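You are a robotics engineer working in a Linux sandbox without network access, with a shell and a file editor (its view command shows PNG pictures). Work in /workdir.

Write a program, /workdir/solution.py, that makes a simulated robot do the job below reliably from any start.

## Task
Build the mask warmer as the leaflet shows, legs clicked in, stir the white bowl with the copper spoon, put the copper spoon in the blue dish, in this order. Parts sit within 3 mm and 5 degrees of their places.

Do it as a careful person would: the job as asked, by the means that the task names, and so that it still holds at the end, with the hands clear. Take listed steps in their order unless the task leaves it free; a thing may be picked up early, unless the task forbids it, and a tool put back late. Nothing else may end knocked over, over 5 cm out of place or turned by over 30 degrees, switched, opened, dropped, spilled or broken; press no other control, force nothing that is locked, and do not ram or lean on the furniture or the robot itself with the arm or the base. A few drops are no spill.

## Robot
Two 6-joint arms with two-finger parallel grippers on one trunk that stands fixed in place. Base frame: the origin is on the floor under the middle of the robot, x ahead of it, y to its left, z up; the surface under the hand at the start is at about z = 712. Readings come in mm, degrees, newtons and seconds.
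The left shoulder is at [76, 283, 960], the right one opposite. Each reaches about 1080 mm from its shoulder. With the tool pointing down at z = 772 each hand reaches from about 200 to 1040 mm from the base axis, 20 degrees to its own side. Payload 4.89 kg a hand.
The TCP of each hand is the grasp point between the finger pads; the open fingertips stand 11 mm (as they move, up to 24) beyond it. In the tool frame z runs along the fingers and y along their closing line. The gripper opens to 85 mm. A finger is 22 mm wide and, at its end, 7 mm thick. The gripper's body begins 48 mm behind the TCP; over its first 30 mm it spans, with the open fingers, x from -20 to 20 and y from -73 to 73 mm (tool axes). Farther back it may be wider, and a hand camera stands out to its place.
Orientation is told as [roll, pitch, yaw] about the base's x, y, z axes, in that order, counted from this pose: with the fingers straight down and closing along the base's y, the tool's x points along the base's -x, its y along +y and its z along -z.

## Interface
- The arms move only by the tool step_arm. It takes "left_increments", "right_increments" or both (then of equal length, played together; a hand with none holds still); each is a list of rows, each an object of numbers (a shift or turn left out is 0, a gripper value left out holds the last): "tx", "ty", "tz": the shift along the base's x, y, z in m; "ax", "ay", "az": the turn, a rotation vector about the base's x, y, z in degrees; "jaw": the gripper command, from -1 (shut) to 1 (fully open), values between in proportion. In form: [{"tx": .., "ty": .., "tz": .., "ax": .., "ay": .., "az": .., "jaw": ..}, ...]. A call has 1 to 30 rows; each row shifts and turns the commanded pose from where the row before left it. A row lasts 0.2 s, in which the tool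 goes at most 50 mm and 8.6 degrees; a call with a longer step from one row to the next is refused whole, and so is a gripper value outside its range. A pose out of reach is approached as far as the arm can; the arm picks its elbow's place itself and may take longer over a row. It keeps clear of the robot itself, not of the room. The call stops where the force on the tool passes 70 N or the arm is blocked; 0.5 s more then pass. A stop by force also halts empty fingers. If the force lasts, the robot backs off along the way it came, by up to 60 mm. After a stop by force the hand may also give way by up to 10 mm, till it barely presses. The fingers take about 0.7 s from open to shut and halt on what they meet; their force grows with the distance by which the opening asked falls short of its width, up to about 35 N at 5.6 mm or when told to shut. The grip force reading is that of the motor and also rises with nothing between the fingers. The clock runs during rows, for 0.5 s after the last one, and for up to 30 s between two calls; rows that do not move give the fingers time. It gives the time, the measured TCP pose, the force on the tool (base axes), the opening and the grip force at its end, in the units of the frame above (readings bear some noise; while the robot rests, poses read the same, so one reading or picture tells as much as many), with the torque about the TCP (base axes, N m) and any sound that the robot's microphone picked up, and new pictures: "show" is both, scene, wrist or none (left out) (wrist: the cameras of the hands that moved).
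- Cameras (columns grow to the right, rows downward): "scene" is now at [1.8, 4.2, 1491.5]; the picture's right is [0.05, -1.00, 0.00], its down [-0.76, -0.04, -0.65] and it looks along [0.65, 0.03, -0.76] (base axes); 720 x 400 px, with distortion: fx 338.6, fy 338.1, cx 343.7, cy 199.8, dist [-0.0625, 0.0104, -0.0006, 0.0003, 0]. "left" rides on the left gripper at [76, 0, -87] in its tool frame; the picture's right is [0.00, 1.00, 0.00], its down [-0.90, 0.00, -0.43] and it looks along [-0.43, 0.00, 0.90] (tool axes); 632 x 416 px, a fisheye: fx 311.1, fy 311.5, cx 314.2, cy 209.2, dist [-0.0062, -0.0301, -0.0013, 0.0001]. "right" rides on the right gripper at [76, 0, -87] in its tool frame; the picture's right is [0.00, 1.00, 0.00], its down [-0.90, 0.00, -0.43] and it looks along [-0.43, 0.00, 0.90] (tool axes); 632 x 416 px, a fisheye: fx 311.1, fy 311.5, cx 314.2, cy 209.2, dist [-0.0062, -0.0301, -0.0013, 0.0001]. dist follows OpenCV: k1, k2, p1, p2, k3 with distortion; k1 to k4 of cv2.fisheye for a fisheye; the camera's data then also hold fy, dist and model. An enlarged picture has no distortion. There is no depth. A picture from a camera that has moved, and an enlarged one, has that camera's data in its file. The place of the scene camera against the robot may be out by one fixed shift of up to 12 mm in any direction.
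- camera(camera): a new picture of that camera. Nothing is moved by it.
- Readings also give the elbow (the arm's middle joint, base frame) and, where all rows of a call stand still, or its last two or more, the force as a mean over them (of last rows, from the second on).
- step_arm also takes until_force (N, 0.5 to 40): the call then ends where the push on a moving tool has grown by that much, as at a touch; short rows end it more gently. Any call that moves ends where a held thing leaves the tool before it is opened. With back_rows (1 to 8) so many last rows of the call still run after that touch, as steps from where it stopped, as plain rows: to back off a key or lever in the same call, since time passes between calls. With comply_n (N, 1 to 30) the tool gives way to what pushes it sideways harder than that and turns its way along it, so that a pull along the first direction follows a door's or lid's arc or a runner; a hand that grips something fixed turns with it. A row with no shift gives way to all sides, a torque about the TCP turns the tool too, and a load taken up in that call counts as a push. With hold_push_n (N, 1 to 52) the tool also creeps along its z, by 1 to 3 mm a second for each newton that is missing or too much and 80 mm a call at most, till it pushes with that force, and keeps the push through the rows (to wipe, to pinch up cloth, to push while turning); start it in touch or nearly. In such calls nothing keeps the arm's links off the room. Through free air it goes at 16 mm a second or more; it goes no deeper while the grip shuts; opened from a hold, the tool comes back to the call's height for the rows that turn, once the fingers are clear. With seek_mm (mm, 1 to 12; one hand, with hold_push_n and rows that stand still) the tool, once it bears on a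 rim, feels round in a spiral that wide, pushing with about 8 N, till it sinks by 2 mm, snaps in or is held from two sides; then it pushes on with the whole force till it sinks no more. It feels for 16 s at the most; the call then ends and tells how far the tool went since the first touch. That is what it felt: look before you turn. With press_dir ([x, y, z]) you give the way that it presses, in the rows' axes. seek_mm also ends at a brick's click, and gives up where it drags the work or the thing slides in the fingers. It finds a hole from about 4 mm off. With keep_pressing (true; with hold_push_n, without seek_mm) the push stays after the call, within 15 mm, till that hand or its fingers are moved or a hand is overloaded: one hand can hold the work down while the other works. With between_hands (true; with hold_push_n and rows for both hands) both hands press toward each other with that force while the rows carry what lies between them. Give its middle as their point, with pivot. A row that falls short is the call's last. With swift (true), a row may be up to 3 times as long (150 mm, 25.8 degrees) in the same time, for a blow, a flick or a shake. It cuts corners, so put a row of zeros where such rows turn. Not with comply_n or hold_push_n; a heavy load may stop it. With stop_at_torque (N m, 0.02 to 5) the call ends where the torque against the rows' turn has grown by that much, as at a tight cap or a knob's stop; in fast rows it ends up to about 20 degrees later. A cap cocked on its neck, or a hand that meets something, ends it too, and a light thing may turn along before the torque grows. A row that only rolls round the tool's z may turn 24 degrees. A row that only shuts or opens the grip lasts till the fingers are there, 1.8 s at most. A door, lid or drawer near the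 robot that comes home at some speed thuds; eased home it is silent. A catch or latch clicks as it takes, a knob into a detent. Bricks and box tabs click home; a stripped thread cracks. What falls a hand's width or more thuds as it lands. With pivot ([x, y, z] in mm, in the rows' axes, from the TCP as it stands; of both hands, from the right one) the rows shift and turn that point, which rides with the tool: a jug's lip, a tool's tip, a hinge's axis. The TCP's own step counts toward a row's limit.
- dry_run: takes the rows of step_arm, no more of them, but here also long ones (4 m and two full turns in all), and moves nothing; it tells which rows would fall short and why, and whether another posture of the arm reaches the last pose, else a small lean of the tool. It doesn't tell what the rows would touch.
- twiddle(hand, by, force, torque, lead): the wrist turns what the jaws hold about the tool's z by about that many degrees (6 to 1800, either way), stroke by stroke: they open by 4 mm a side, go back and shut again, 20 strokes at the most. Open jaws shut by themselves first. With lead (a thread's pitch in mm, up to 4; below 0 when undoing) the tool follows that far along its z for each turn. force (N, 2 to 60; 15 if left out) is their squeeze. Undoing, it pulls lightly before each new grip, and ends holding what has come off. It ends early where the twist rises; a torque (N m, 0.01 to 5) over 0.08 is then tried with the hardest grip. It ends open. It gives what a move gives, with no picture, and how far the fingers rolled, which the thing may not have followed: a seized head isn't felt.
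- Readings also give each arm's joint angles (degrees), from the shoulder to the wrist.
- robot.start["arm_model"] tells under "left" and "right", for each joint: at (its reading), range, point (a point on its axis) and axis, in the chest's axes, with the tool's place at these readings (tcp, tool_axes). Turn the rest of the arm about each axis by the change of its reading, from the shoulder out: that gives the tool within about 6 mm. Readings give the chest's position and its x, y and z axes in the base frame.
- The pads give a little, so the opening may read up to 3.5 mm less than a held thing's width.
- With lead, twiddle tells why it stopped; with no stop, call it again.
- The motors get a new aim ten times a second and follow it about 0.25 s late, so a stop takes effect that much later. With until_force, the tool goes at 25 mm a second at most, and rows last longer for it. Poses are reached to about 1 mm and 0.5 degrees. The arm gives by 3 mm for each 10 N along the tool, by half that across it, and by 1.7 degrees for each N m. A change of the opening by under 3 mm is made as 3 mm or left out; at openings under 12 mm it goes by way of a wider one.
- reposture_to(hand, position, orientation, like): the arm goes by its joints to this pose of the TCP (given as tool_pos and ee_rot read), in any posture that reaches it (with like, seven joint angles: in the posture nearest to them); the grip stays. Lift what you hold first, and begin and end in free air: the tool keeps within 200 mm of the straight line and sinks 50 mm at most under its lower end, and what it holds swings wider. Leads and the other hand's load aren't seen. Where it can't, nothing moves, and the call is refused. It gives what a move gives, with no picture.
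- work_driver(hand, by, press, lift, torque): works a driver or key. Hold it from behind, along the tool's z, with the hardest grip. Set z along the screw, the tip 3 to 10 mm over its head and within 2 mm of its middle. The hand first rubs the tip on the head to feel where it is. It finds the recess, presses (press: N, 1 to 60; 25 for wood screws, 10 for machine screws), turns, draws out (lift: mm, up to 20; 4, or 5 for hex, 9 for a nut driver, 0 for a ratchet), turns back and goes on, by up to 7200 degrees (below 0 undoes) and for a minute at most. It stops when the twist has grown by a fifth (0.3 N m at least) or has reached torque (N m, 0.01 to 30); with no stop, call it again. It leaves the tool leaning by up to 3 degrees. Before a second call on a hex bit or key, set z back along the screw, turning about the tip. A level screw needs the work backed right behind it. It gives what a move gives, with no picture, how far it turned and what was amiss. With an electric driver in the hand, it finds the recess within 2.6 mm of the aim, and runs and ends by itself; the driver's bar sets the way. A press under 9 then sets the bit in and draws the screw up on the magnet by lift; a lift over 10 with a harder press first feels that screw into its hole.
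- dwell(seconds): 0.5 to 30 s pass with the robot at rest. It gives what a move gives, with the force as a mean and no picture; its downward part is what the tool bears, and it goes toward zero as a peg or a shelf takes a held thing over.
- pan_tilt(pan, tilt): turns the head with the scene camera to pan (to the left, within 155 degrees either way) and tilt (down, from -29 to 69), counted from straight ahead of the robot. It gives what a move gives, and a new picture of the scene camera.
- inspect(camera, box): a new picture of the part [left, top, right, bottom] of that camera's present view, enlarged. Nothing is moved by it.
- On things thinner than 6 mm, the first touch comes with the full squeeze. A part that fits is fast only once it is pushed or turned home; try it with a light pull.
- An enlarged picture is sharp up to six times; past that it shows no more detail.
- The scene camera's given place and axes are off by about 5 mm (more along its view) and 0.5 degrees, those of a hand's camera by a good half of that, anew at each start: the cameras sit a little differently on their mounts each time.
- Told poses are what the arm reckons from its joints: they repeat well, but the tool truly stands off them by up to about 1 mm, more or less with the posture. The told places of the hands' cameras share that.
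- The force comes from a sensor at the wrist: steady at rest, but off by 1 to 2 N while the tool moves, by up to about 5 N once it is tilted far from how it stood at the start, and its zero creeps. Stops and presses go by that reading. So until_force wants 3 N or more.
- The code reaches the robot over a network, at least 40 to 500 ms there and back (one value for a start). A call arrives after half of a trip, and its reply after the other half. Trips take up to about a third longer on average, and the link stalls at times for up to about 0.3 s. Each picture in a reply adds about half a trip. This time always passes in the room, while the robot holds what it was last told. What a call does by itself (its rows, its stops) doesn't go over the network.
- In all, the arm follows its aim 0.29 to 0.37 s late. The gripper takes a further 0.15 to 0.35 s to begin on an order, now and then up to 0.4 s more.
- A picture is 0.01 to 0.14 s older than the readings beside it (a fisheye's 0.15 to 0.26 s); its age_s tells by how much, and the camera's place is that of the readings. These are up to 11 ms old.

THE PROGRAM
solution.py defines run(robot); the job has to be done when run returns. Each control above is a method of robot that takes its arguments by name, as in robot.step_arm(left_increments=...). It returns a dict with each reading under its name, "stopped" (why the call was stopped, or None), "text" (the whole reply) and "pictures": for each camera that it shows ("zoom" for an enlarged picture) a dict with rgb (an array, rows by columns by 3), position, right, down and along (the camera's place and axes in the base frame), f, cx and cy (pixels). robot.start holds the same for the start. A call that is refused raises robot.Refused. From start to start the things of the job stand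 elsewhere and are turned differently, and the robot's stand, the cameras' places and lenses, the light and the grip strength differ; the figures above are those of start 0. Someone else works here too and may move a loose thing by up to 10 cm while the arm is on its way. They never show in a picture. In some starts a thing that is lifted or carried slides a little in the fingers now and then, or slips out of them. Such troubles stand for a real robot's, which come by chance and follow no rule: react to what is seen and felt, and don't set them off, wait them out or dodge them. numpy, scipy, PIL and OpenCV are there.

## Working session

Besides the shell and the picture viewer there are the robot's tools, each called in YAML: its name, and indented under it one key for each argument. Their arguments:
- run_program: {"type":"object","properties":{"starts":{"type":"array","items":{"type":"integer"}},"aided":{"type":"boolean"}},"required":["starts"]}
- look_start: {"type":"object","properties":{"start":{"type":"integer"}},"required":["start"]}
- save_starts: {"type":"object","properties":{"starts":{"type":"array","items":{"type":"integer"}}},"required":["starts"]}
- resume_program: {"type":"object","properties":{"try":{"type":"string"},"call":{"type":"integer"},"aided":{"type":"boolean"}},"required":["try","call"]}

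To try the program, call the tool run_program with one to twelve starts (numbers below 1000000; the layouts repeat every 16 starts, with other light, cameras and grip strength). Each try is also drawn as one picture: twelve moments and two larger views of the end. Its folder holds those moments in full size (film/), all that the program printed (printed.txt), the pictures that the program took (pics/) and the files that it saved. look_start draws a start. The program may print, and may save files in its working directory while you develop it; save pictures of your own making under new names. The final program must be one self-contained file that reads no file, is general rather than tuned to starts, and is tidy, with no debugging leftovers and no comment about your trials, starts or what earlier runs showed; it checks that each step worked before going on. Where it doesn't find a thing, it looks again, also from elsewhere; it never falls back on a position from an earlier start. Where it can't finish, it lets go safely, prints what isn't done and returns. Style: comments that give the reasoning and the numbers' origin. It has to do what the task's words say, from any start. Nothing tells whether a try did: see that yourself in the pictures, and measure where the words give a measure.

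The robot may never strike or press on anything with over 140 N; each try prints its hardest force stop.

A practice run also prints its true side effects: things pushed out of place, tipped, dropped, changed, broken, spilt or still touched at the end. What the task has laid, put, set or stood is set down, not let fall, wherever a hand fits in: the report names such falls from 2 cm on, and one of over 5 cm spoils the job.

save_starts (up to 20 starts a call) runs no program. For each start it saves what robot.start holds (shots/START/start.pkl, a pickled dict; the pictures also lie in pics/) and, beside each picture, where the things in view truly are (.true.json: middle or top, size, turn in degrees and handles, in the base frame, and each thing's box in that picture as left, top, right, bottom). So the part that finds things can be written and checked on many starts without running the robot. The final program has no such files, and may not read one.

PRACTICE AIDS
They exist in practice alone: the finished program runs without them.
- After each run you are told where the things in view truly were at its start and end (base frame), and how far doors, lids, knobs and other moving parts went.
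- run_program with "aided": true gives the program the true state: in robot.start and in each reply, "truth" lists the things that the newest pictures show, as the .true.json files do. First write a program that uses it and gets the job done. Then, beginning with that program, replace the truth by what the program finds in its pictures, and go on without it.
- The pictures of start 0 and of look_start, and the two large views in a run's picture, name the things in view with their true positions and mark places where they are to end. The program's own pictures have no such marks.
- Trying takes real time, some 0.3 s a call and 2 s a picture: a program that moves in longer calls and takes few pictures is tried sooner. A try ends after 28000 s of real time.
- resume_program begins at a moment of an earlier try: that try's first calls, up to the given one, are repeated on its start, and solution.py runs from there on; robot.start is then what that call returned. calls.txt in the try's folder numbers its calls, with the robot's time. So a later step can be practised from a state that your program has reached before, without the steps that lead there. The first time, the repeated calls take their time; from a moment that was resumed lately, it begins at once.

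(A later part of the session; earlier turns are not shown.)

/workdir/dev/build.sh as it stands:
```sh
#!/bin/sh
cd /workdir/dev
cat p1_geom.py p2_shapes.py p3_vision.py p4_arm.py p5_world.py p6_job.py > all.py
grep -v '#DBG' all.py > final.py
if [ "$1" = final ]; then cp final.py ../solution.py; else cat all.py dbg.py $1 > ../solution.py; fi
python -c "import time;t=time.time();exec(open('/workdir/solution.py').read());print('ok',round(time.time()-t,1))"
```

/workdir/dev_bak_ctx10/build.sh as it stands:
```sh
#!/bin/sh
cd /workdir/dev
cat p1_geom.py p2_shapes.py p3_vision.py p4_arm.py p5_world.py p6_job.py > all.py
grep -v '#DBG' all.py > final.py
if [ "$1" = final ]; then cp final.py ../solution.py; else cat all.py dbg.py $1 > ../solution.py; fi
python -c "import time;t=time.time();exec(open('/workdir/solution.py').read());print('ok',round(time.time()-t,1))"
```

```bash
cd /workdir/dev; cat p6_job.py
```

```text
# ------------------------------------------------------------------ grips

def pinch(point, yaw, lean, width, depth=0.0):
    """The hand with the middle of its pads, depth behind the fingertips, over a point. It is raised
    with the lean, so that the lowest corner of the open fingertips, which is about 11 and 16 mm from
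    their middle, is at that point's height."""
    R = tool(yaw, lean)
    tip = np.add(point, abs(R[2, :2]) @ (11, 16) * UP) + depth * (R[:, 2] - R[2, 2] * UP)
    return pose(tip - fingertip(width) * R[:, 2], R)


class Hold:
    """How a part is taken that lies in the pose rest: the opening that shows it is held, the opening
    to come and go with, and the hand's poses, each with a cost. The spare ones only do for moving
    it elsewhere. With feel, the fingertips go down till they touch."""

    def __init__(self, width, gap, grips, spare=(), feel=False, rest=pose()):
        self.width, self.gap, self.feel, self.rest = width, gap, feel, rest
        self.grips, self.spare = ([(cost, inv(rest) @ grip) for cost, grip in some] for some in (grips, spare))


YAWS = range(0, 360, 15)


def round_hold(width, height):
    """Across an upright cylinder, with the fingertips at this height and 12 mm to spare on each side."""
    return Hold(width, width + 24, [((lean / 12) ** 2, pinch((0, 0, height), yaw, (0, lean), width, 8))
                                    for yaw in YAWS for lean in (0, -10, 10, -20, 20, -30)])


def wall_pinch(radius, z, yaw, lean, depth=0.0):
    """Astride a round wall, on the side of the hand's y that the radius's sign gives."""
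    return pinch(turn(yaw * UP) @ (0, radius, z), yaw, lean, 5, depth)


def spoon_hold(rest):
    """By the edges of its handle, where that is wide enough not to roll over. Fingers that point
    toward the spoon's bowl leave less to turn for stirring, and the camera is best on that side,
    where it sees the tip. Close beside the warmer the hand has to lean far to clear the plate."""
    grips = [(cost + (side / 7) ** 2 + ((24 - lean) / 6) ** 2, pinch((-50, 0, 0), yaw, (side, way * lean), 12, 6))
             for cost, yaw, way in ((0, 180, 1), (3, 0, -1)) for side in (-5, 0, 5) for lean in range(0, 37, 6)]
    spare = [((x + 50) / 4 + side ** 2 / 9 + (lean / 20) ** 2, pinch((x, 0, 0), yaw, (side, lean), 12, 6))
             for x in (-50, -30) for yaw in (0, 180) for side in (-5, 0, 5) for lean in range(-30, 61, 10)]
    return Hold(12, 23, grips, spare, feel=True, rest=rest)


HOLDS = {
    # The fingertips end 3 mm over the base once the cup is in its recess, which is 13 mm deep.
    CUP: round_hold(48, 16),
    # Likewise over the cup's rim, which is 26 mm over its floor.
    CANDLE: round_hold(38, 28.5),
    # Low enough for the whole pad to lie on the leg.
    LEG: round_hold(14, 42),
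    # By its ring, away from the corners, where the pins come through. The ring is only 13 mm high,
    # so the fingertips stand on the plate and help to keep it level. It has 16 facets, and the corner
    # between two should lie on the deep side of a leaning pad: that makes the 6 degrees.
    PLATE: Hold(5, 20, [((lean / 10) ** 2, wall_pinch(55.7 * side, 5, yaw + 6 * side * np.sign(lean), (0, lean), 6))
                        for yaw in np.arange(0, 360, 22.5) if yaw % 90 != 45
                        for side in (-1, 1) for lean in range(-21, 22, 7)], feel=True),
    # By its wall, 24 mm deep. The wall and the lip flare by 13 degrees; with the fingers at that
    # slant the bowl hangs level.
    BOWL: Hold(7, 30, [((lean / 8) ** 2, wall_pinch(53.5 * side, 37.5, yaw, (-13 * side, lean)))
                       for yaw in YAWS for side in (-1, 1) for lean in (0, -10, 10)]),
    SPOON: spoon_hold(pose()),
}
HOLDS_WHEN_FALLEN = {
    # From over its top end, half way to level, so that the hand leans as much again to stand it up.
    LEG: Hold(14, 28, [(x * x / 50 + ((abs(lean) - 45) / 10) ** 2, pinch((6 + x, 0, 0), yaw, (0, lean), 14, 10))
                       for x in (-10, 0, 10) for yaw, lean in ((0, 55), (0, 45), (0, 35), (180, -35))],
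              [(x * x / 50 + (side / 7) ** 2 + (lean / 20) ** 2, pinch((x, 0, 0), yaw, (side, lean), 14, 10))
               for x in (-20, 0, 20) for yaw in (0, 180) for side in (-10, 0, 10) for lean in range(-30, 46, 15)],
              feel=True, rest=ON_ITS_SIDE),
    SPOON: spoon_hold(FACE_DOWN),
}


def strain(T):
    """What a pose of the hand costs. With the last joint near 0 the camera is on the robot's
    side, away from the leaflet. Reach is best kept to spare, also for coming down from above."""
    _, span, roll = posture(raised(T, 90))
    return (roll / 70) ** 2 + (max(0, span - 765) / 15) ** 2 if span < 807 and within_reach(T, 10) else np.inf


class Seat:
    """Where a part belongs: the poses that it may have on another thing (None for the table), into
    which it sinks by depth. Within slack of the bottom it may be let go."""

    def __init__(self, support, poses, depth=0, slack=3):
        self.support, self.poses, self.depth, self.slack = support, poses, depth, slack

    def place(self, local):
        return self.support.pose @ local if self.support else local


def turns(x, y, z, step=15):
    """Level poses at one place, all the way round."""
    return [flat(x, y, z, yaw) for yaw in range(0, 360, step)]


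# ------------------------------------------------------------------ the job

# Empty fingers shut to nothing; the thinnest thing that they can hold is the spoon's handle, 2 mm.
EMPTY = 1.0
# Enough for a slip, a search and a move aside to befall one step.
TRIES = 7


class Job(Cell):
    """The steps of the job, and the taking, putting and stirring that they are made of."""

    def __init__(self, robot):
        super().__init__(robot)
        # Of the thing in hand: its Hold, the pose and support it came from, and the troubles since.
        self.hold, self.origin, self.mishaps = None, None, 0

    # -------------------------------------------------------------- taking

    def plans(self, thing, start, grips, seat, planned=()):
        """The ways to bring a thing from start to a seat, the easiest first: the cost, one of the
        grips, and the thing's pose on the seat."""
        gap = self.hold.gap

        @functools.cache
        def free(index):
            return thing is self.load or self.clear(start @ grips[index][1], gap, [thing, thing.support], planned)

        costs = [cost + (0 if thing is self.load else strain(start @ grip)) for cost, grip in grips]
        ways = [(cost + strain(seat.place(local) @ grips[index][1]), index, local)
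                for index, cost in enumerate(costs) if cost < np.inf for local in seat.poses]
        for cost, index, local in sorted(ways, key=lambda way: way[0]):
            grip = grips[index][1]
            if cost < np.inf and free(index) and self.clear(seat.place(local) @ grip, gap, [thing, seat.support]):
                yield cost, grip, local

    def vacancies(self, thing):
        """Poses in which a thing could lie as it does now, between the places where things have been
        found to stand and at least 20 mm from all others; those with the most room first."""
        ground = Delaunay(np.vstack(self.ground))
        others = KDTree(np.vstack([t.points[:, :2] for t in self.things if t is not thing]))
        rooms = []
        for x, y in itertools.product(*map(np.arange, ground.min_bound, ground.max_bound, (30, 30))):
            for T in turns(x, y, self.table, 30):
                points = apply(T @ self.hold.rest, thing.shape.points[::4])
                if ground.find_simplex(points[:, :2]).min() >= 0:
                    rooms.append((others.query(points[:, :2])[0].min(), T @ self.hold.rest))
        return (T for room, T in sorted(rooms, key=lambda room: -room[0])
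                if room > 20 and not self.covered([thing.shape.middle(T)], 200, [thing]))

    def make_room(self, thing, seat, planned=()):
        """Moves a thing that can't be seated from how it lies to where it can, if there is a way."""
        places = [(cost, T) for T in itertools.islice(self.vacancies(thing), 80)
                  for cost, _, _ in itertools.islice(self.plans(thing, T, self.hold.grips, seat, planned), 1)]
        aside = Seat(None, [T for _, T in sorted(places, key=lambda place: place[0])[:25]])
        for _, grip, place in self.plans(thing, thing.pose, self.hold.grips + self.hold.spare, aside):
            self.pick(thing, grip)
            return self.lay_down(place, None)

    def size_up(self, thing):
        """Finds a thing and chooses the hold for the way it lies."""
        self.locate(thing)
        self.hold = (HOLDS if tilt(thing.pose) < 50 else HOLDS_WHEN_FALLEN).get(thing.shape, HOLDS[thing.shape])

    def take(self, thing, seat):
        """Finds a thing and picks it up with a grip that will do for its seat."""
        if thing.doubtful and thing.shape not in BROAD:
            self.locate(seat.support)
        for _ in range(2):
            self.size_up(thing)
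            for _, grip, _ in self.plans(thing, thing.pose, self.hold.grips, seat):
                return self.pick(thing, grip)
            self.make_room(thing, seat)
        raise Trouble(f"there is no room to take the {thing.shape.name}")

    def make_way(self, spoon, base, rest):
        """A spoon that lies where the finished warmer would keep the hand from it is moved beforehand."""
        if self.load:
            self.lay_down(*self.origin)
        warmer = [(base.pose, WARMER)]
        self.size_up(spoon)
        if not any(self.plans(spoon, spoon.pose, self.hold.grips, rest, warmer)):
            for thing in self.things:
                if thing is not spoon and not thing.support:
                    self.locate(thing)
            self.make_room(spoon, rest, warmer)

    def pick(self, thing, grip):
        """Takes a thing. It may be moved at any time, so it is measured again from just above, and once
        more before the fingers shut. The forces that end the way down lie over the sensor's 2 N of error."""
        arm, hold = self.arm, self.hold
        arm.open(hold.gap)
        lift = thing.top + 15 - apply(thing.pose @ grip, hand_points(hold.gap))[:, 2].min()
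        self.travel(raised(thing.pose @ grip, lift))
        # After any trouble from here on it is sought afresh, whichever way it lies.
        support, thing.doubtful = thing.support, True
        if not self.confirm(thing):
            raise Trouble(f"the {thing.shape.name} is no longer there")
        # The fingers may knock it off what it stands on.
        thing.put(thing.pose, None)
        goal = thing.pose @ grip
        arm.move(raised(goal, lift))
        if not arm.creep(raised(goal, 4 if hold.feel else 0), 4, 7) and hold.feel:
            arm.creep(raised(goal, -4), 1.5, 3.5)
        if not -5 < arm.pose[2, 3] - goal[2, 3] < 3:
            raise Trouble(f"the fingers did not get down around the {thing.shape.name}")
        # Seen end on, the spoon's place along its length is unsure by some 4 mm.
        if not self.confirm(thing) or apart(thing.pose @ grip, arm.pose) > (7 if thing.shape is SPOON else 3):
            raise Trouble(f"the {thing.shape.name} is not between the fingers")
        arm.open(0)
        if not self.gripping():
            arm.open(hold.gap)
            raise Trouble(f"the fingers did not shut on the {thing.shape.name}")
        self.origin, self.mishaps = (thing.pose, support), 0
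        thing.put(thing.pose, arm)
        # Shutting has drawn it to the middle between the pads.
        thing.local[1, 3] = inv(grip)[1, 3]
        self.lift(30)

    def lift(self, height):
        """A load that slips on the way up may be left hanging by its rim, and would fall on the way.
        So one that has slid by half the depth of the shallowest grip goes straight back down."""
        self.arm.move(raised(self.arm.pose, height), 6)
        try:
            if self.check_load() > 5:
                raise Trouble(f"the {self.load.shape.name} has slid down in the fingers")
        except Trouble:
            if self.arm.gap > EMPTY:
                self.arm.creep(raised(self.arm.pose, -height), 3, 4)
            self.let_go(*self.origin)
            raise

    def gripping(self):
        """The pads give, so the opening may read up to 3.5 mm short."""
        return -3.5 < self.arm.gap - self.hold.width < 4

    def check_load(self):
        """Measures how the load sits in the fingers, and tells how far it has slid between the pads."""
        thing, hand = self.load, self.arm.pose
        if not self.gripping():
            raise Trouble(f"the {thing.shape.name} has slipped out or turned over")
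        pads = apply(hand, (0, 0, fingertip(self.arm.gap) - 8))
        x, y, z = hand[:3, :3].T
        # It mostly slides downward, or swings about the line between the pads.
        sag = 3 if thing.shape in BROAD else 0.8
        freedom = [(*(size * axis), 0, 0, 0) for size, axis in ((0.6, x), (0.5, y), (2, UP))]
        freedom += [about(thing.pose, pads, axis) for axis in (sag * x, 3 * y, 0.4 * sag * z)]
        if thing.shape is SPOON:
            # From so close its highlights run like its edges, and would lead a needless search astray.
            options = dict(stricter=-0.1, enough=0.5)
        else:
            # The fingers' edges lend support to a pose that it has left, so it is sought all down the pads.
            options = dict(stricter=0.1, enough=1, leaps=[(0, 0, -drop, 0, 0, 0) for drop in range(8, 33, 4)])
        view = self.look(thing.middle, thing.shape.size + 12)
        T = self.recognise([view], thing, thing.pose, freedom, stride=1, **options)
        if T is None:
            raise Trouble(f"the {thing.shape.name} is not in the fingers as it was taken")
        slide = norm(apply(T @ inv(thing.pose), pads) - pads)
        print('   in hand', thing.shape.name, (T[:3,3]-thing.pose[:3,3]).round(1), turn_vector(T@inv(thing.pose))@hand[:3,:3], 'w', self.arm.gap, 'slide', round(slide,1)) #DBG
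        thing.put(T, self.arm)
        return slide

    # -------------------------------------------------------------- putting

    def seating(self, seat):
        """The way round in which the load is easiest to seat."""
        for _, _, local in self.plans(self.load, self.load.pose, [(0, inv(self.load.local))], seat):
            return local
        raise Trouble(f"there is no room to put the {self.load.shape.name}")

    def bring(self, seat, local):
        """Carries the load over a pose on its seat, 15 mm above all that stands there, and measures
        both from there. It is brought again if it has turned by more degrees than the seat has slack."""
        for _ in range(4):
            place = seat.place(local)
            top = max(t.top for t in self.things if t is not self.load and apart(t.pose, place) < 80)
            lift = top + 15 - apply(place, self.load.shape.points)[:, 2].min()
            self.travel(raised(place @ inv(self.load.local), lift))
            if not self.confirm(seat.support):
                self.locate(seat.support)
                continue
            self.check_load()
            if norm(turn_vector(self.load.pose @ inv(seat.place(local)))) < seat.slack:
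                return
        raise Trouble(f"the {self.load.shape.name} could not be brought over its place")

    def line_up(self, place, above):
        """Brings the load exactly over a place. The arm's aim goes in steps of a millimetre and
        half a degree, so what the first move leaves is made up in whole millimetres."""
        arm = self.arm
        arm.move(raised(place @ inv(self.load.local), above), 12)
        miss = np.round(0.9 * (place - self.load.pose)[:2, 3])
        if miss.any():
            arm.move(pose((*miss, 0)) @ arm.pose)

    def click_in(self, place):
        """Pushes a leg home. A light push first sinks a foot that is in its hole, which is 11 mm
        deep. Only one that stays high gets the spiral, which from inside would drag the base about.
        A push fit takes 30 N at the most; the last push allows for the friction of a leg that leans."""
        arm = self.arm
        clicked = arm.push(12)
        if not clicked and self.load.pose[2, 3] - place[2, 3] > 6:
            arm.ease_off()
            clicked = arm.push(30, seek_mm=4)
        for force in (30, 42):
            if not clicked and self.load.pose[2, 3] - place[2, 3] < 6:
                clicked = arm.push(force)
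        arm.ease_off()
        if not clicked:
            raise Trouble("the leg did not click")

    def let_go(self, T, support):
        """Opens the fingers, notes that the load is now at T, and draws the fingers up from it."""
        thing = self.load
        self.arm.open(self.hold.gap)
        thing.put(T, support)
        self.arm.move(raised(self.arm.pose, 45), 20)

    def lay_down(self, T, support):
        """Sets the load down by feel."""
        goal = T @ inv(self.load.local)
        self.travel(raised(goal, 40))
        self.arm.creep(raised(goal, -15), 2, 4)
        self.let_go(T, support)

    def set_down(self, seat):
        """Lowers the load into its seat till it touches, and lets go only once it is all the way in."""
        arm, thing = self.arm, self.load
        local = self.seating(seat)
        self.bring(seat, local)
        place = seat.place(local)
        self.line_up(place, seat.depth + 5)
        arm.creep(raised(arm.pose, place[2, 3] - thing.pose[2, 3] - 3), 2, 4)

        def high():
            return thing.pose[2, 3] - place[2, 3] > seat.slack

        if thing.shape is LEG:
            self.click_in(place)
        elif high():
            # It may only have slid down in the fingers. If not, it is pushed like a leg, but lightly.
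            self.check_load()
            for spiral in ({}, dict(seek_mm=4)):
                if high():
                    arm.push(8, **spiral)
                    arm.ease_off()
            if high():
                raise Trouble(f"the {thing.shape.name} did not go into its place")
        self.let_go(place, seat.support)

    def check_seated(self, thing, support):
        """The parts of the warmer have to sit within 3 mm and 5 degrees. A plate that lies low and level
        is on its pins, even if they were reckoned a little off. The spoon has 12 mm of room in its dish,
        and may come to rest rolled over to one side of its round bowl."""
        shape, place = thing.shape, thing.pose
        self.arm.open(85)
        view = self.visit(thing.middle, shape.radius + 40, 230)
        if shape is SPOON:
            freedom, stride = [*SLIDES, about(place, place[:3, 3], 8 * place[:3, 0])], 0.5
        else:
            freedom, stride = np.diag([2, 2, 1, 2, 2, 2 if shape.period else 0]), 1
        T = self.recognise([view], thing, place, freedom, stride=stride, enough=1)
        if shape is BOWL:
            # It has nearly 3 mm of play. Measured in one picture, it and the plate share the camera's error.
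            self.confirm(support, view)
        room, lean = {SPOON: (12, 45), PLATE: (5, 4)}.get(shape, (3, 4))
        if T is None or max(apart(T, support.pose), abs(T - place)[2, 3]) > room or tilt(inv(place) @ T) > lean:
            thing.put(place, None)
            raise Trouble(f"the {shape.name} does not sit in its place")
        thing.put(pose((*T[:2, 3], place[2, 3]), place[:3, :3]), support)
        thing.doubtful = False

    def put(self, thing, seat):
        """Brings a thing to its seat from wherever it is, which may be the hand."""
        if not self.load:
            self.take(thing, seat)
        self.set_down(seat)
        # A leg's click has told that it is home.
        if thing.shape is not LEG:
            self.check_seated(thing, seat.support)

    def put_bowl(self, bowl, ring):
        """The plate has a millimetre of play on its pins, which leaves the bowl 2 mm off the plate's
        middle if it is to be within 3 of the base's too. A second or third try mostly does that."""
        for _ in range(3):
            self.put(bowl, ring)
            if norm(bowl.local[:2, 3]) < 2:
                break

    # -------------------------------------------------------------- stirring

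    def over_oil(self, bowl, roll):
        """Measures the bowl, with the camera looking down past the spoon."""
        for _ in range(3):
            self.travel(self.viewpoint(bowl.middle, 280, roll))
            if self.confirm(bowl):
                return
            self.locate(bowl)
        raise Trouble("the bowl was not seen from above")

    def specks(self, bowl):
        """The share of the oil's middle that is taken up by pale drops that are not mixed in.
        A drop is 0.8 bluer, in logarithms, than the oil around it and under 21 mm wide."""
        middle = apply(bowl.pose, (0, 0, OIL))
        view = self.look(middle, 70)
        pickle.dump(dict(picture=view.picture,camera=view.camera,hand=self.arm.pose,gap=self.arm.gap,bowl=bowl.pose,spoon=self.load.pose),open(f'oil{self.robot._c}.pkl','wb')) #DBG
        ticks = np.arange(-40.0, 41)
        grid = np.stack([*np.meshgrid(ticks, ticks), np.zeros((81, 81))], -1)
        pale = sample(view.logs, view.project(middle + grid)) @ np.float32([-1, 0, 1])
        drops = cv2.morphologyEx(pale, cv2.MORPH_TOPHAT, cv2.getStructuringElement(cv2.MORPH_ELLIPSE, (21, 21)))
        return np.mean(drops[norm(grid, axis=2) < 28] > 0.25)

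    def go_round(self, spoon, bowl, widest):
        """Dips the spoon, stirs in circles of up to this radius, and lifts it out."""
        # Nearly upright, all of the spoon goes round the bowl's middle. Its tip is 4 mm over the
        # bowl's floor, which is 6.5 mm thick, so that it doesn't drag and turn in the fingers.
        upright = pose((3, 0, 10.5), turn((0, 82, 0))) @ pose(-apply(self.hold.rest, SPOON_SIDE[-1])) @ self.hold.rest
        middle = bowl.pose @ self.seating(Seat(bowl, [T @ upright for T in turns(0, 0, 0)])) @ inv(spoon.local)
        self.travel(raised(middle, 75))
        if self.arm.creep(middle, 4, 4):
            raise Trouble("the spoon did not get down into the bowl")
        # The oil mixes only where the spoon passes several times, so the 20 rounds widen from the middle.
        for done in np.arange(1, 241).reshape(10, 24) / 12:
            radii = np.interp(done, (0, 0.5, 11, 19.5, 20), (0, 10, widest, widest, 0))
            if self.gripping():
                self.arm.follow([pose(turn(360 * n * UP) @ (r, 0, 0)) @ middle for r, n in zip(radii, done)])
        self.arm.move(raised(middle, 75), 12)

    def mixed(self, bowl):
        """Unstirred, drops cover a quarter of the oil; under a tenth of that is taken for none.
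        A lamp's reflection looks like a drop, but not from every side."""
        for roll in (0, 50):
            self.over_oil(bowl, roll)
            print('   specks after', round(self.specks(bowl), 3), 'w', self.arm.gap, bowl.local[:2,3].round(1)) #DBG
            if self.specks(bowl) < 0.02:
                return True
        return False

    def stir(self, spoon, bowl, ring, rest):
        """Stirs till the oil looks even. The spoon is taken so that it can also be laid on its rest."""
        def centred():
            """Within the ring's play, and a millimetre for the error of a far picture."""
            return bowl.support is ring.support and norm(bowl.local[:2, 3]) < 3.7

        if self.load is not spoon:
            if not centred():
                self.put_bowl(bowl, ring)
            self.locate(rest.support)
            self.take(spoon, rest)
        self.over_oil(bowl, 0)
        print('   specks before', round(self.specks(bowl), 3), bowl.local[:2,3].round(1)) #DBG
        # The bowl is 50 mm in radius and the spoon 33 mm wide, which leaves 33 mm to go round in.
        for widest in (25, 29):
            self.check_load()
            self.go_round(spoon, bowl, widest)
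            if self.mixed(bowl) and centred():
                return
            if not centred():
                break
        # The spoon may not sit in the fingers as it is reckoned to, so it is taken anew.
        self.lay_down(*self.origin)
        raise Trouble("the oil is not mixed yet" if centred() else "the bowl has shifted in its ring")

    # -------------------------------------------------------------- the steps

    def survey(self):
        """Takes both arms out of the head's view, and notes roughly where the parts are."""
        self.idle_arm.move(pose(PARK["right"], tool(-30)))
        overview = self.overview()
        self.things = []
        for shape in (BASE, BLOCK, DISH, BOWL, PLATE, CUP, CANDLE, SPOON):
            self.things.append(Thing(shape, self.guesses(overview, shape)[0]))
        block = self.things[1]
        self.things += [Thing(LEG, block.pose @ flat(*slot, 9), block) for slot in SLOTS]

    def measure(self, base):
        """The base is large, flat and sharp-edged, so it serves to measure the table and the camera."""
        self.locate(base)
        self.feel_table(base)
        self.calibrate(base)

    def recover(self):
        """Gets the hand back into free air after a trouble. A grip that has failed twice is given up."""
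        self.arm.ease_off()
        if self.load:
            self.arm.open(0)
        if self.load and self.arm.gap < EMPTY:
            self.load.put(flat(*self.load.middle[:2], self.table), None)
        self.arm.move(raised(self.arm.pose, np.clip(self.safe_height(self.arm.pose) - self.arm.pose[2, 3], 0, 100)), 10)
        self.mishaps += 1
        if self.load and self.mishaps >= 2:
            self.lay_down(*self.origin)

    def attempt(self, task, step):
        """Tries a step till it works, and tells whether it did. A refused call or a picture that upsets
        the arithmetic is met like any other trouble, so that the hand is never just left where it is."""
        for tries in range(TRIES):
            try:
                if tries:
                    self.recover()
                step()
                return True
            except Exception as trouble:
                if not isinstance(trouble, Trouble): print('TROUBLE CRASH', traceback.format_exc()[-900:]) #DBG
                print(f"Trouble ({task}): {trouble}")
        return False

    def put_leg(self, legs, base, socket):
        """Fills a socket: with a leg that has fallen, if there is one, or else with the nearest."""
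        if not any(leg.support is base and norm(leg.local[:2, 3] - socket) < 20 for leg in legs):
            leg = self.load or min((leg for leg in legs if leg.support is not base),
                                   key=lambda leg: (leg.support is not None, norm(leg.pose[:3, 3] - SHOULDER)))
            self.put(leg, Seat(base, turns(*socket, 9.5), 11))

    def steps(self):
        """The job, in its order. The seats follow from the parts' sizes: the base's recess ends 7 mm over
        its underside, and the legs' shoulders at 86; the floors of the cup, the plate and the dish are
        4, 5 and 3.5 mm thick."""
        base, _, dish, bowl, plate, cup, candle, spoon, *legs = self.things
        ring = Seat(plate, turns(0, 0, 5), 14, slack=6)
        rest = Seat(dish, [T @ face for T in turns(0, 0, 3.5, 180) for face in (pose(), FACE_DOWN)], 12, slack=8)
        # The far legs go in first, so that the hand need not reach over the others.
        sockets = sorted(SOCKETS, key=lambda s: -norm(apply(base.pose, (*s, 0)) - SHOULDER))
        return [("measure the base", lambda: self.measure(base)),
                ("set the cup in the base", lambda: self.put(cup, Seat(base, turns(0, 0, 7), 13))),
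                ("set the candle in the cup", lambda: self.put(candle, Seat(cup, turns(0, 0, 4), 26))),
                ("keep the spoon within reach", lambda: self.make_way(spoon, base, rest)),
                *((f"click in leg {n}", functools.partial(self.put_leg, legs, base, socket))
                  for n, socket in enumerate(sockets, 1)),
                ("lay the plate on the legs", lambda: self.put(plate, Seat(base, turns(0, 0, 86, 90), 12))),
                ("set the bowl in the ring", lambda: self.put_bowl(bowl, ring)),
                ("stir the bowl", lambda: self.stir(spoon, bowl, ring, rest)),
                ("lay the spoon in the dish", lambda: self.put(spoon, rest)),
                ("check that the warmer still stands", lambda: self.check_seated(bowl, plate))]

    def withdraw(self):
        """Sets down what is still in the hand where it came from, and takes the hand away."""
        if self.load:
            self.lay_down(*self.origin)
        self.travel(pose(PARK["left"], tool(0)))


def run(robot):
    job = Job(robot)
    if not job.attempt("survey the table", job.survey):
        print("Not done: the whole job.")
        return
    steps = job.steps()
    while steps and job.attempt(*steps[0]):
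        steps.pop(0)
    job.attempt("take the hand away", job.withdraw)
    print("Not done: " + "; ".join(task for task, _ in steps) + "." if steps else "The job is done.")
```

```bash
cd /workdir/dev; ./build.sh; cat sum.sh; cat lg.sh; cat dbg.py
```

```text
ok 0.4
#!/bin/sh
# sum.sh run : specks and seeks per start
for d in /workdir/runs/$1_start*; do echo ${d##*start} $(grep -h specks $d/log.txt | sed 's/specks//') seeks $(grep -c "since the first touch" $d/log.txt) $(grep -c thud $d/log.txt)thud; done
#!/bin/sh
# lg.sh run start from_call to_call
awk -v a=$3 -v b=$4 '{ if (match($0,/^\[[0-9]+s c[0-9]+\]/)) { s=substr($0,RSTART,RLENGTH); sub(/.* c/,"",s); sub(/\]/,"",s); c=s+0 } if (c>=a && c<=b) print }' /workdir/runs/$1_start$2/log.txt | grep -v "^  File\|~~~\|^    [a-z]\|ease_off" | sed 's/array//g; s/  */ /g' | cut -c1-${5:-190}


# ===== development only
import time, os, pickle, traceback
_J=[None]; _n=[0]; _log=[]
def _t(): return f"[{_J[0].robot._t:.0f}s c{_J[0].robot._c}]"
def _p(T): return f"({T[0,3]:.1f},{T[1,3]:.1f},{T[2,3]:.1f} y{heading(T[:,0]):.1f} t{tilt(T):.1f})"
def _draw(v,sh,T,others):
    im=np.uint8(v.picture['rgb'])[...,::-1].copy()
    m=edge_matches(v,sh,T,1.0,others)
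    if len(m[0]):
        px=v.project(apply(T,m[0])); ok=m[3]&(abs(((px-m[1])*m[2]).sum(1))<max(1.2,.5/v.pixel(T[:3,3])))
        for p,k in zip(px,ok): cv2.circle(im,tuple(np.int32(p*4)),4,(0,255,0) if k else (255,0,255),-1,cv2.LINE_AA,2)
    return im
_rec=Cell.recognise
def _recognise(self,views,thing,T,freedom,*a,**k):
    import sys
    who=sys._getframe(1).f_code.co_name; view=views[-1]
    r=_rec(self,views,thing,T,freedom,*a,**k); others=self.solids(but=[thing])
    F=r if r is not None else fit(views,thing.shape,T,freedom,others)
    sh,c=agreement(views,thing.shape,F,others); _n[0]+=1
    print(_t(),f"#{_n[0]} {who} {thing.shape.name} {'ok' if r is not None else 'NO'} {_p(F)} d={(F[:3,3]-T[:3,3]).round(1)} r={turn_vector(F@inv(T)).round(1)} ag={sh:.2f}/{c} col={colour_share(view,thing.shape,F,others):.2f}")
    cv2.imwrite(f"ov{_n[0]:03d}.jpg",_draw(view,thing.shape,F,others))
    if len(views)>1: cv2.imwrite(f"ov{_n[0]:03d}far.jpg",_draw(views[0],thing.shape,F,others))
    pickle.dump(dict(picture=dict(view.picture,rgb=cv2.imencode('.jpg',np.uint8(view.picture['rgb']),[1,97])[1]),camera=view.camera,hand=self.arm.pose,gap=self.arm.gap,name=thing.shape.name,T=T,F=F,freedom=np.array(freedom,float),things=[(t.shape.name,t.pose) for t in self.things if t is not thing]),open(f"rec{_n[0]:03d}.pkl",'wb'))
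    return r
Cell.recognise=_recognise
_init=Trouble.__init__
def _tinit(self,*a): _init(self,*a); print(_t(),'TROUBLE',str(a[0])[:330])
Trouble.__init__=_tinit
def _wrap(cls,name,after):
    f=getattr(cls,name)
    def g(self,*a,**k):
        r=f(self,*a,**k); print(_t(),name,after(self,r,*a)); return r
    setattr(cls,name,g)
_wrap(Cell,'calibrate',lambda s,r,*a:(s.mount_error.round(2),_p(a[0].pose)))
_wrap(Cell,'feel_table',lambda s,r,*a:round(s.table,2))
def _before(cls,name,say):
    f=getattr(cls,name)
    def g(self,*a,**k):
        print(_t(),name,say(self,*a)); return f(self,*a,**k)
    setattr(cls,name,g)
_before(Job,'pick',lambda s,th,g:(th.shape.name,_p(th.pose),np.round(posture(th.pose@g)),(s.hold.rest@g)[:3,2:].T.round(2).tolist(),'camx',round((s.hold.rest@g)[0,0],1)))
_before(Job,'bring',lambda s,se,lo:np.round(posture(se.place(lo)@inv(s.load.local))))
_before(Job,'lay_down',lambda s,T,su:_p(T))
_before(Job,'make_room',lambda s,th,*a:th.shape.name)
_wrap(Job,'survey',lambda s,r:[(t.shape.name,t.pose[:2,3].round().tolist()) for t in s.things[:8]])
_wrap(Cell,'seek',lambda s,r,th:(th.shape.name,_p(th.pose)))
_wrap(Job,'line_up',lambda s,r,pl,*a:(s.load.pose[:3,3]-pl[:3,3]).round(2))
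_wrap(Arm,'creep',lambda s,r,g,*a:(r,(s.pose[:3,3]-g[:3,3]).round(1),s.reply['left_ft_force'],_p(_J[0].load.pose) if _J[0].load else ''))
_wrap(Arm,'ease_off',lambda s,r:(s.reply['left_tool_pos'],s.reply['left_ft_force']))
class _Robot:
    def __init__(s,r): s._r=r; s._t=0; s._c=0; s.start=r.start; s.Refused=r.Refused
    def __getattr__(s,n):
        f=getattr(s._r,n)
        def g(**k):
            r=f(**k); s._c+=1; s._t=r.get('time_s',s._t)
            if n=='step_arm':
                ex=[l[:260] for l in r['text'].split('\n') if not l.startswith(('left','right','time_s','chest','head pan','truth')) and 'the force on the tool changed' not in l and l.strip()]
                rows=k.get('left_increments',[{}])
                if ex or 'hold_push_n' in k or rows[0].get('jaw')==-1: print(_t(),'   ',r['left_tool_pos'],'w',r['left_grip_width'],'g',r['left_grip_force'],'F',r['left_ft_force'],ex)
            return r
        return g
_jinit=Job.__init__
def _ji(self,robot): _J[0]=self; _jinit(self,robot)
Job.__init__=_ji
_run=run
def run(robot):
    import sys,io,contextlib
    np.set_printoptions(suppress=True,precision=1,linewidth=200)
    t0=time.process_time(); out=io.StringIO()
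    with contextlib.redirect_stdout(out):
        try: _run(_Robot(robot))
        except Exception: print(traceback.format_exc()[-900:])
    open('log.txt','w').write(out.getvalue())
    L=out.getvalue().strip().split('\n')
    print('cpu',round(time.process_time()-t0),[l.replace('TROUBLE ','')[:75] for l in L if 'TROUBLE' in l][:7],'|',L[-1][:100])
```

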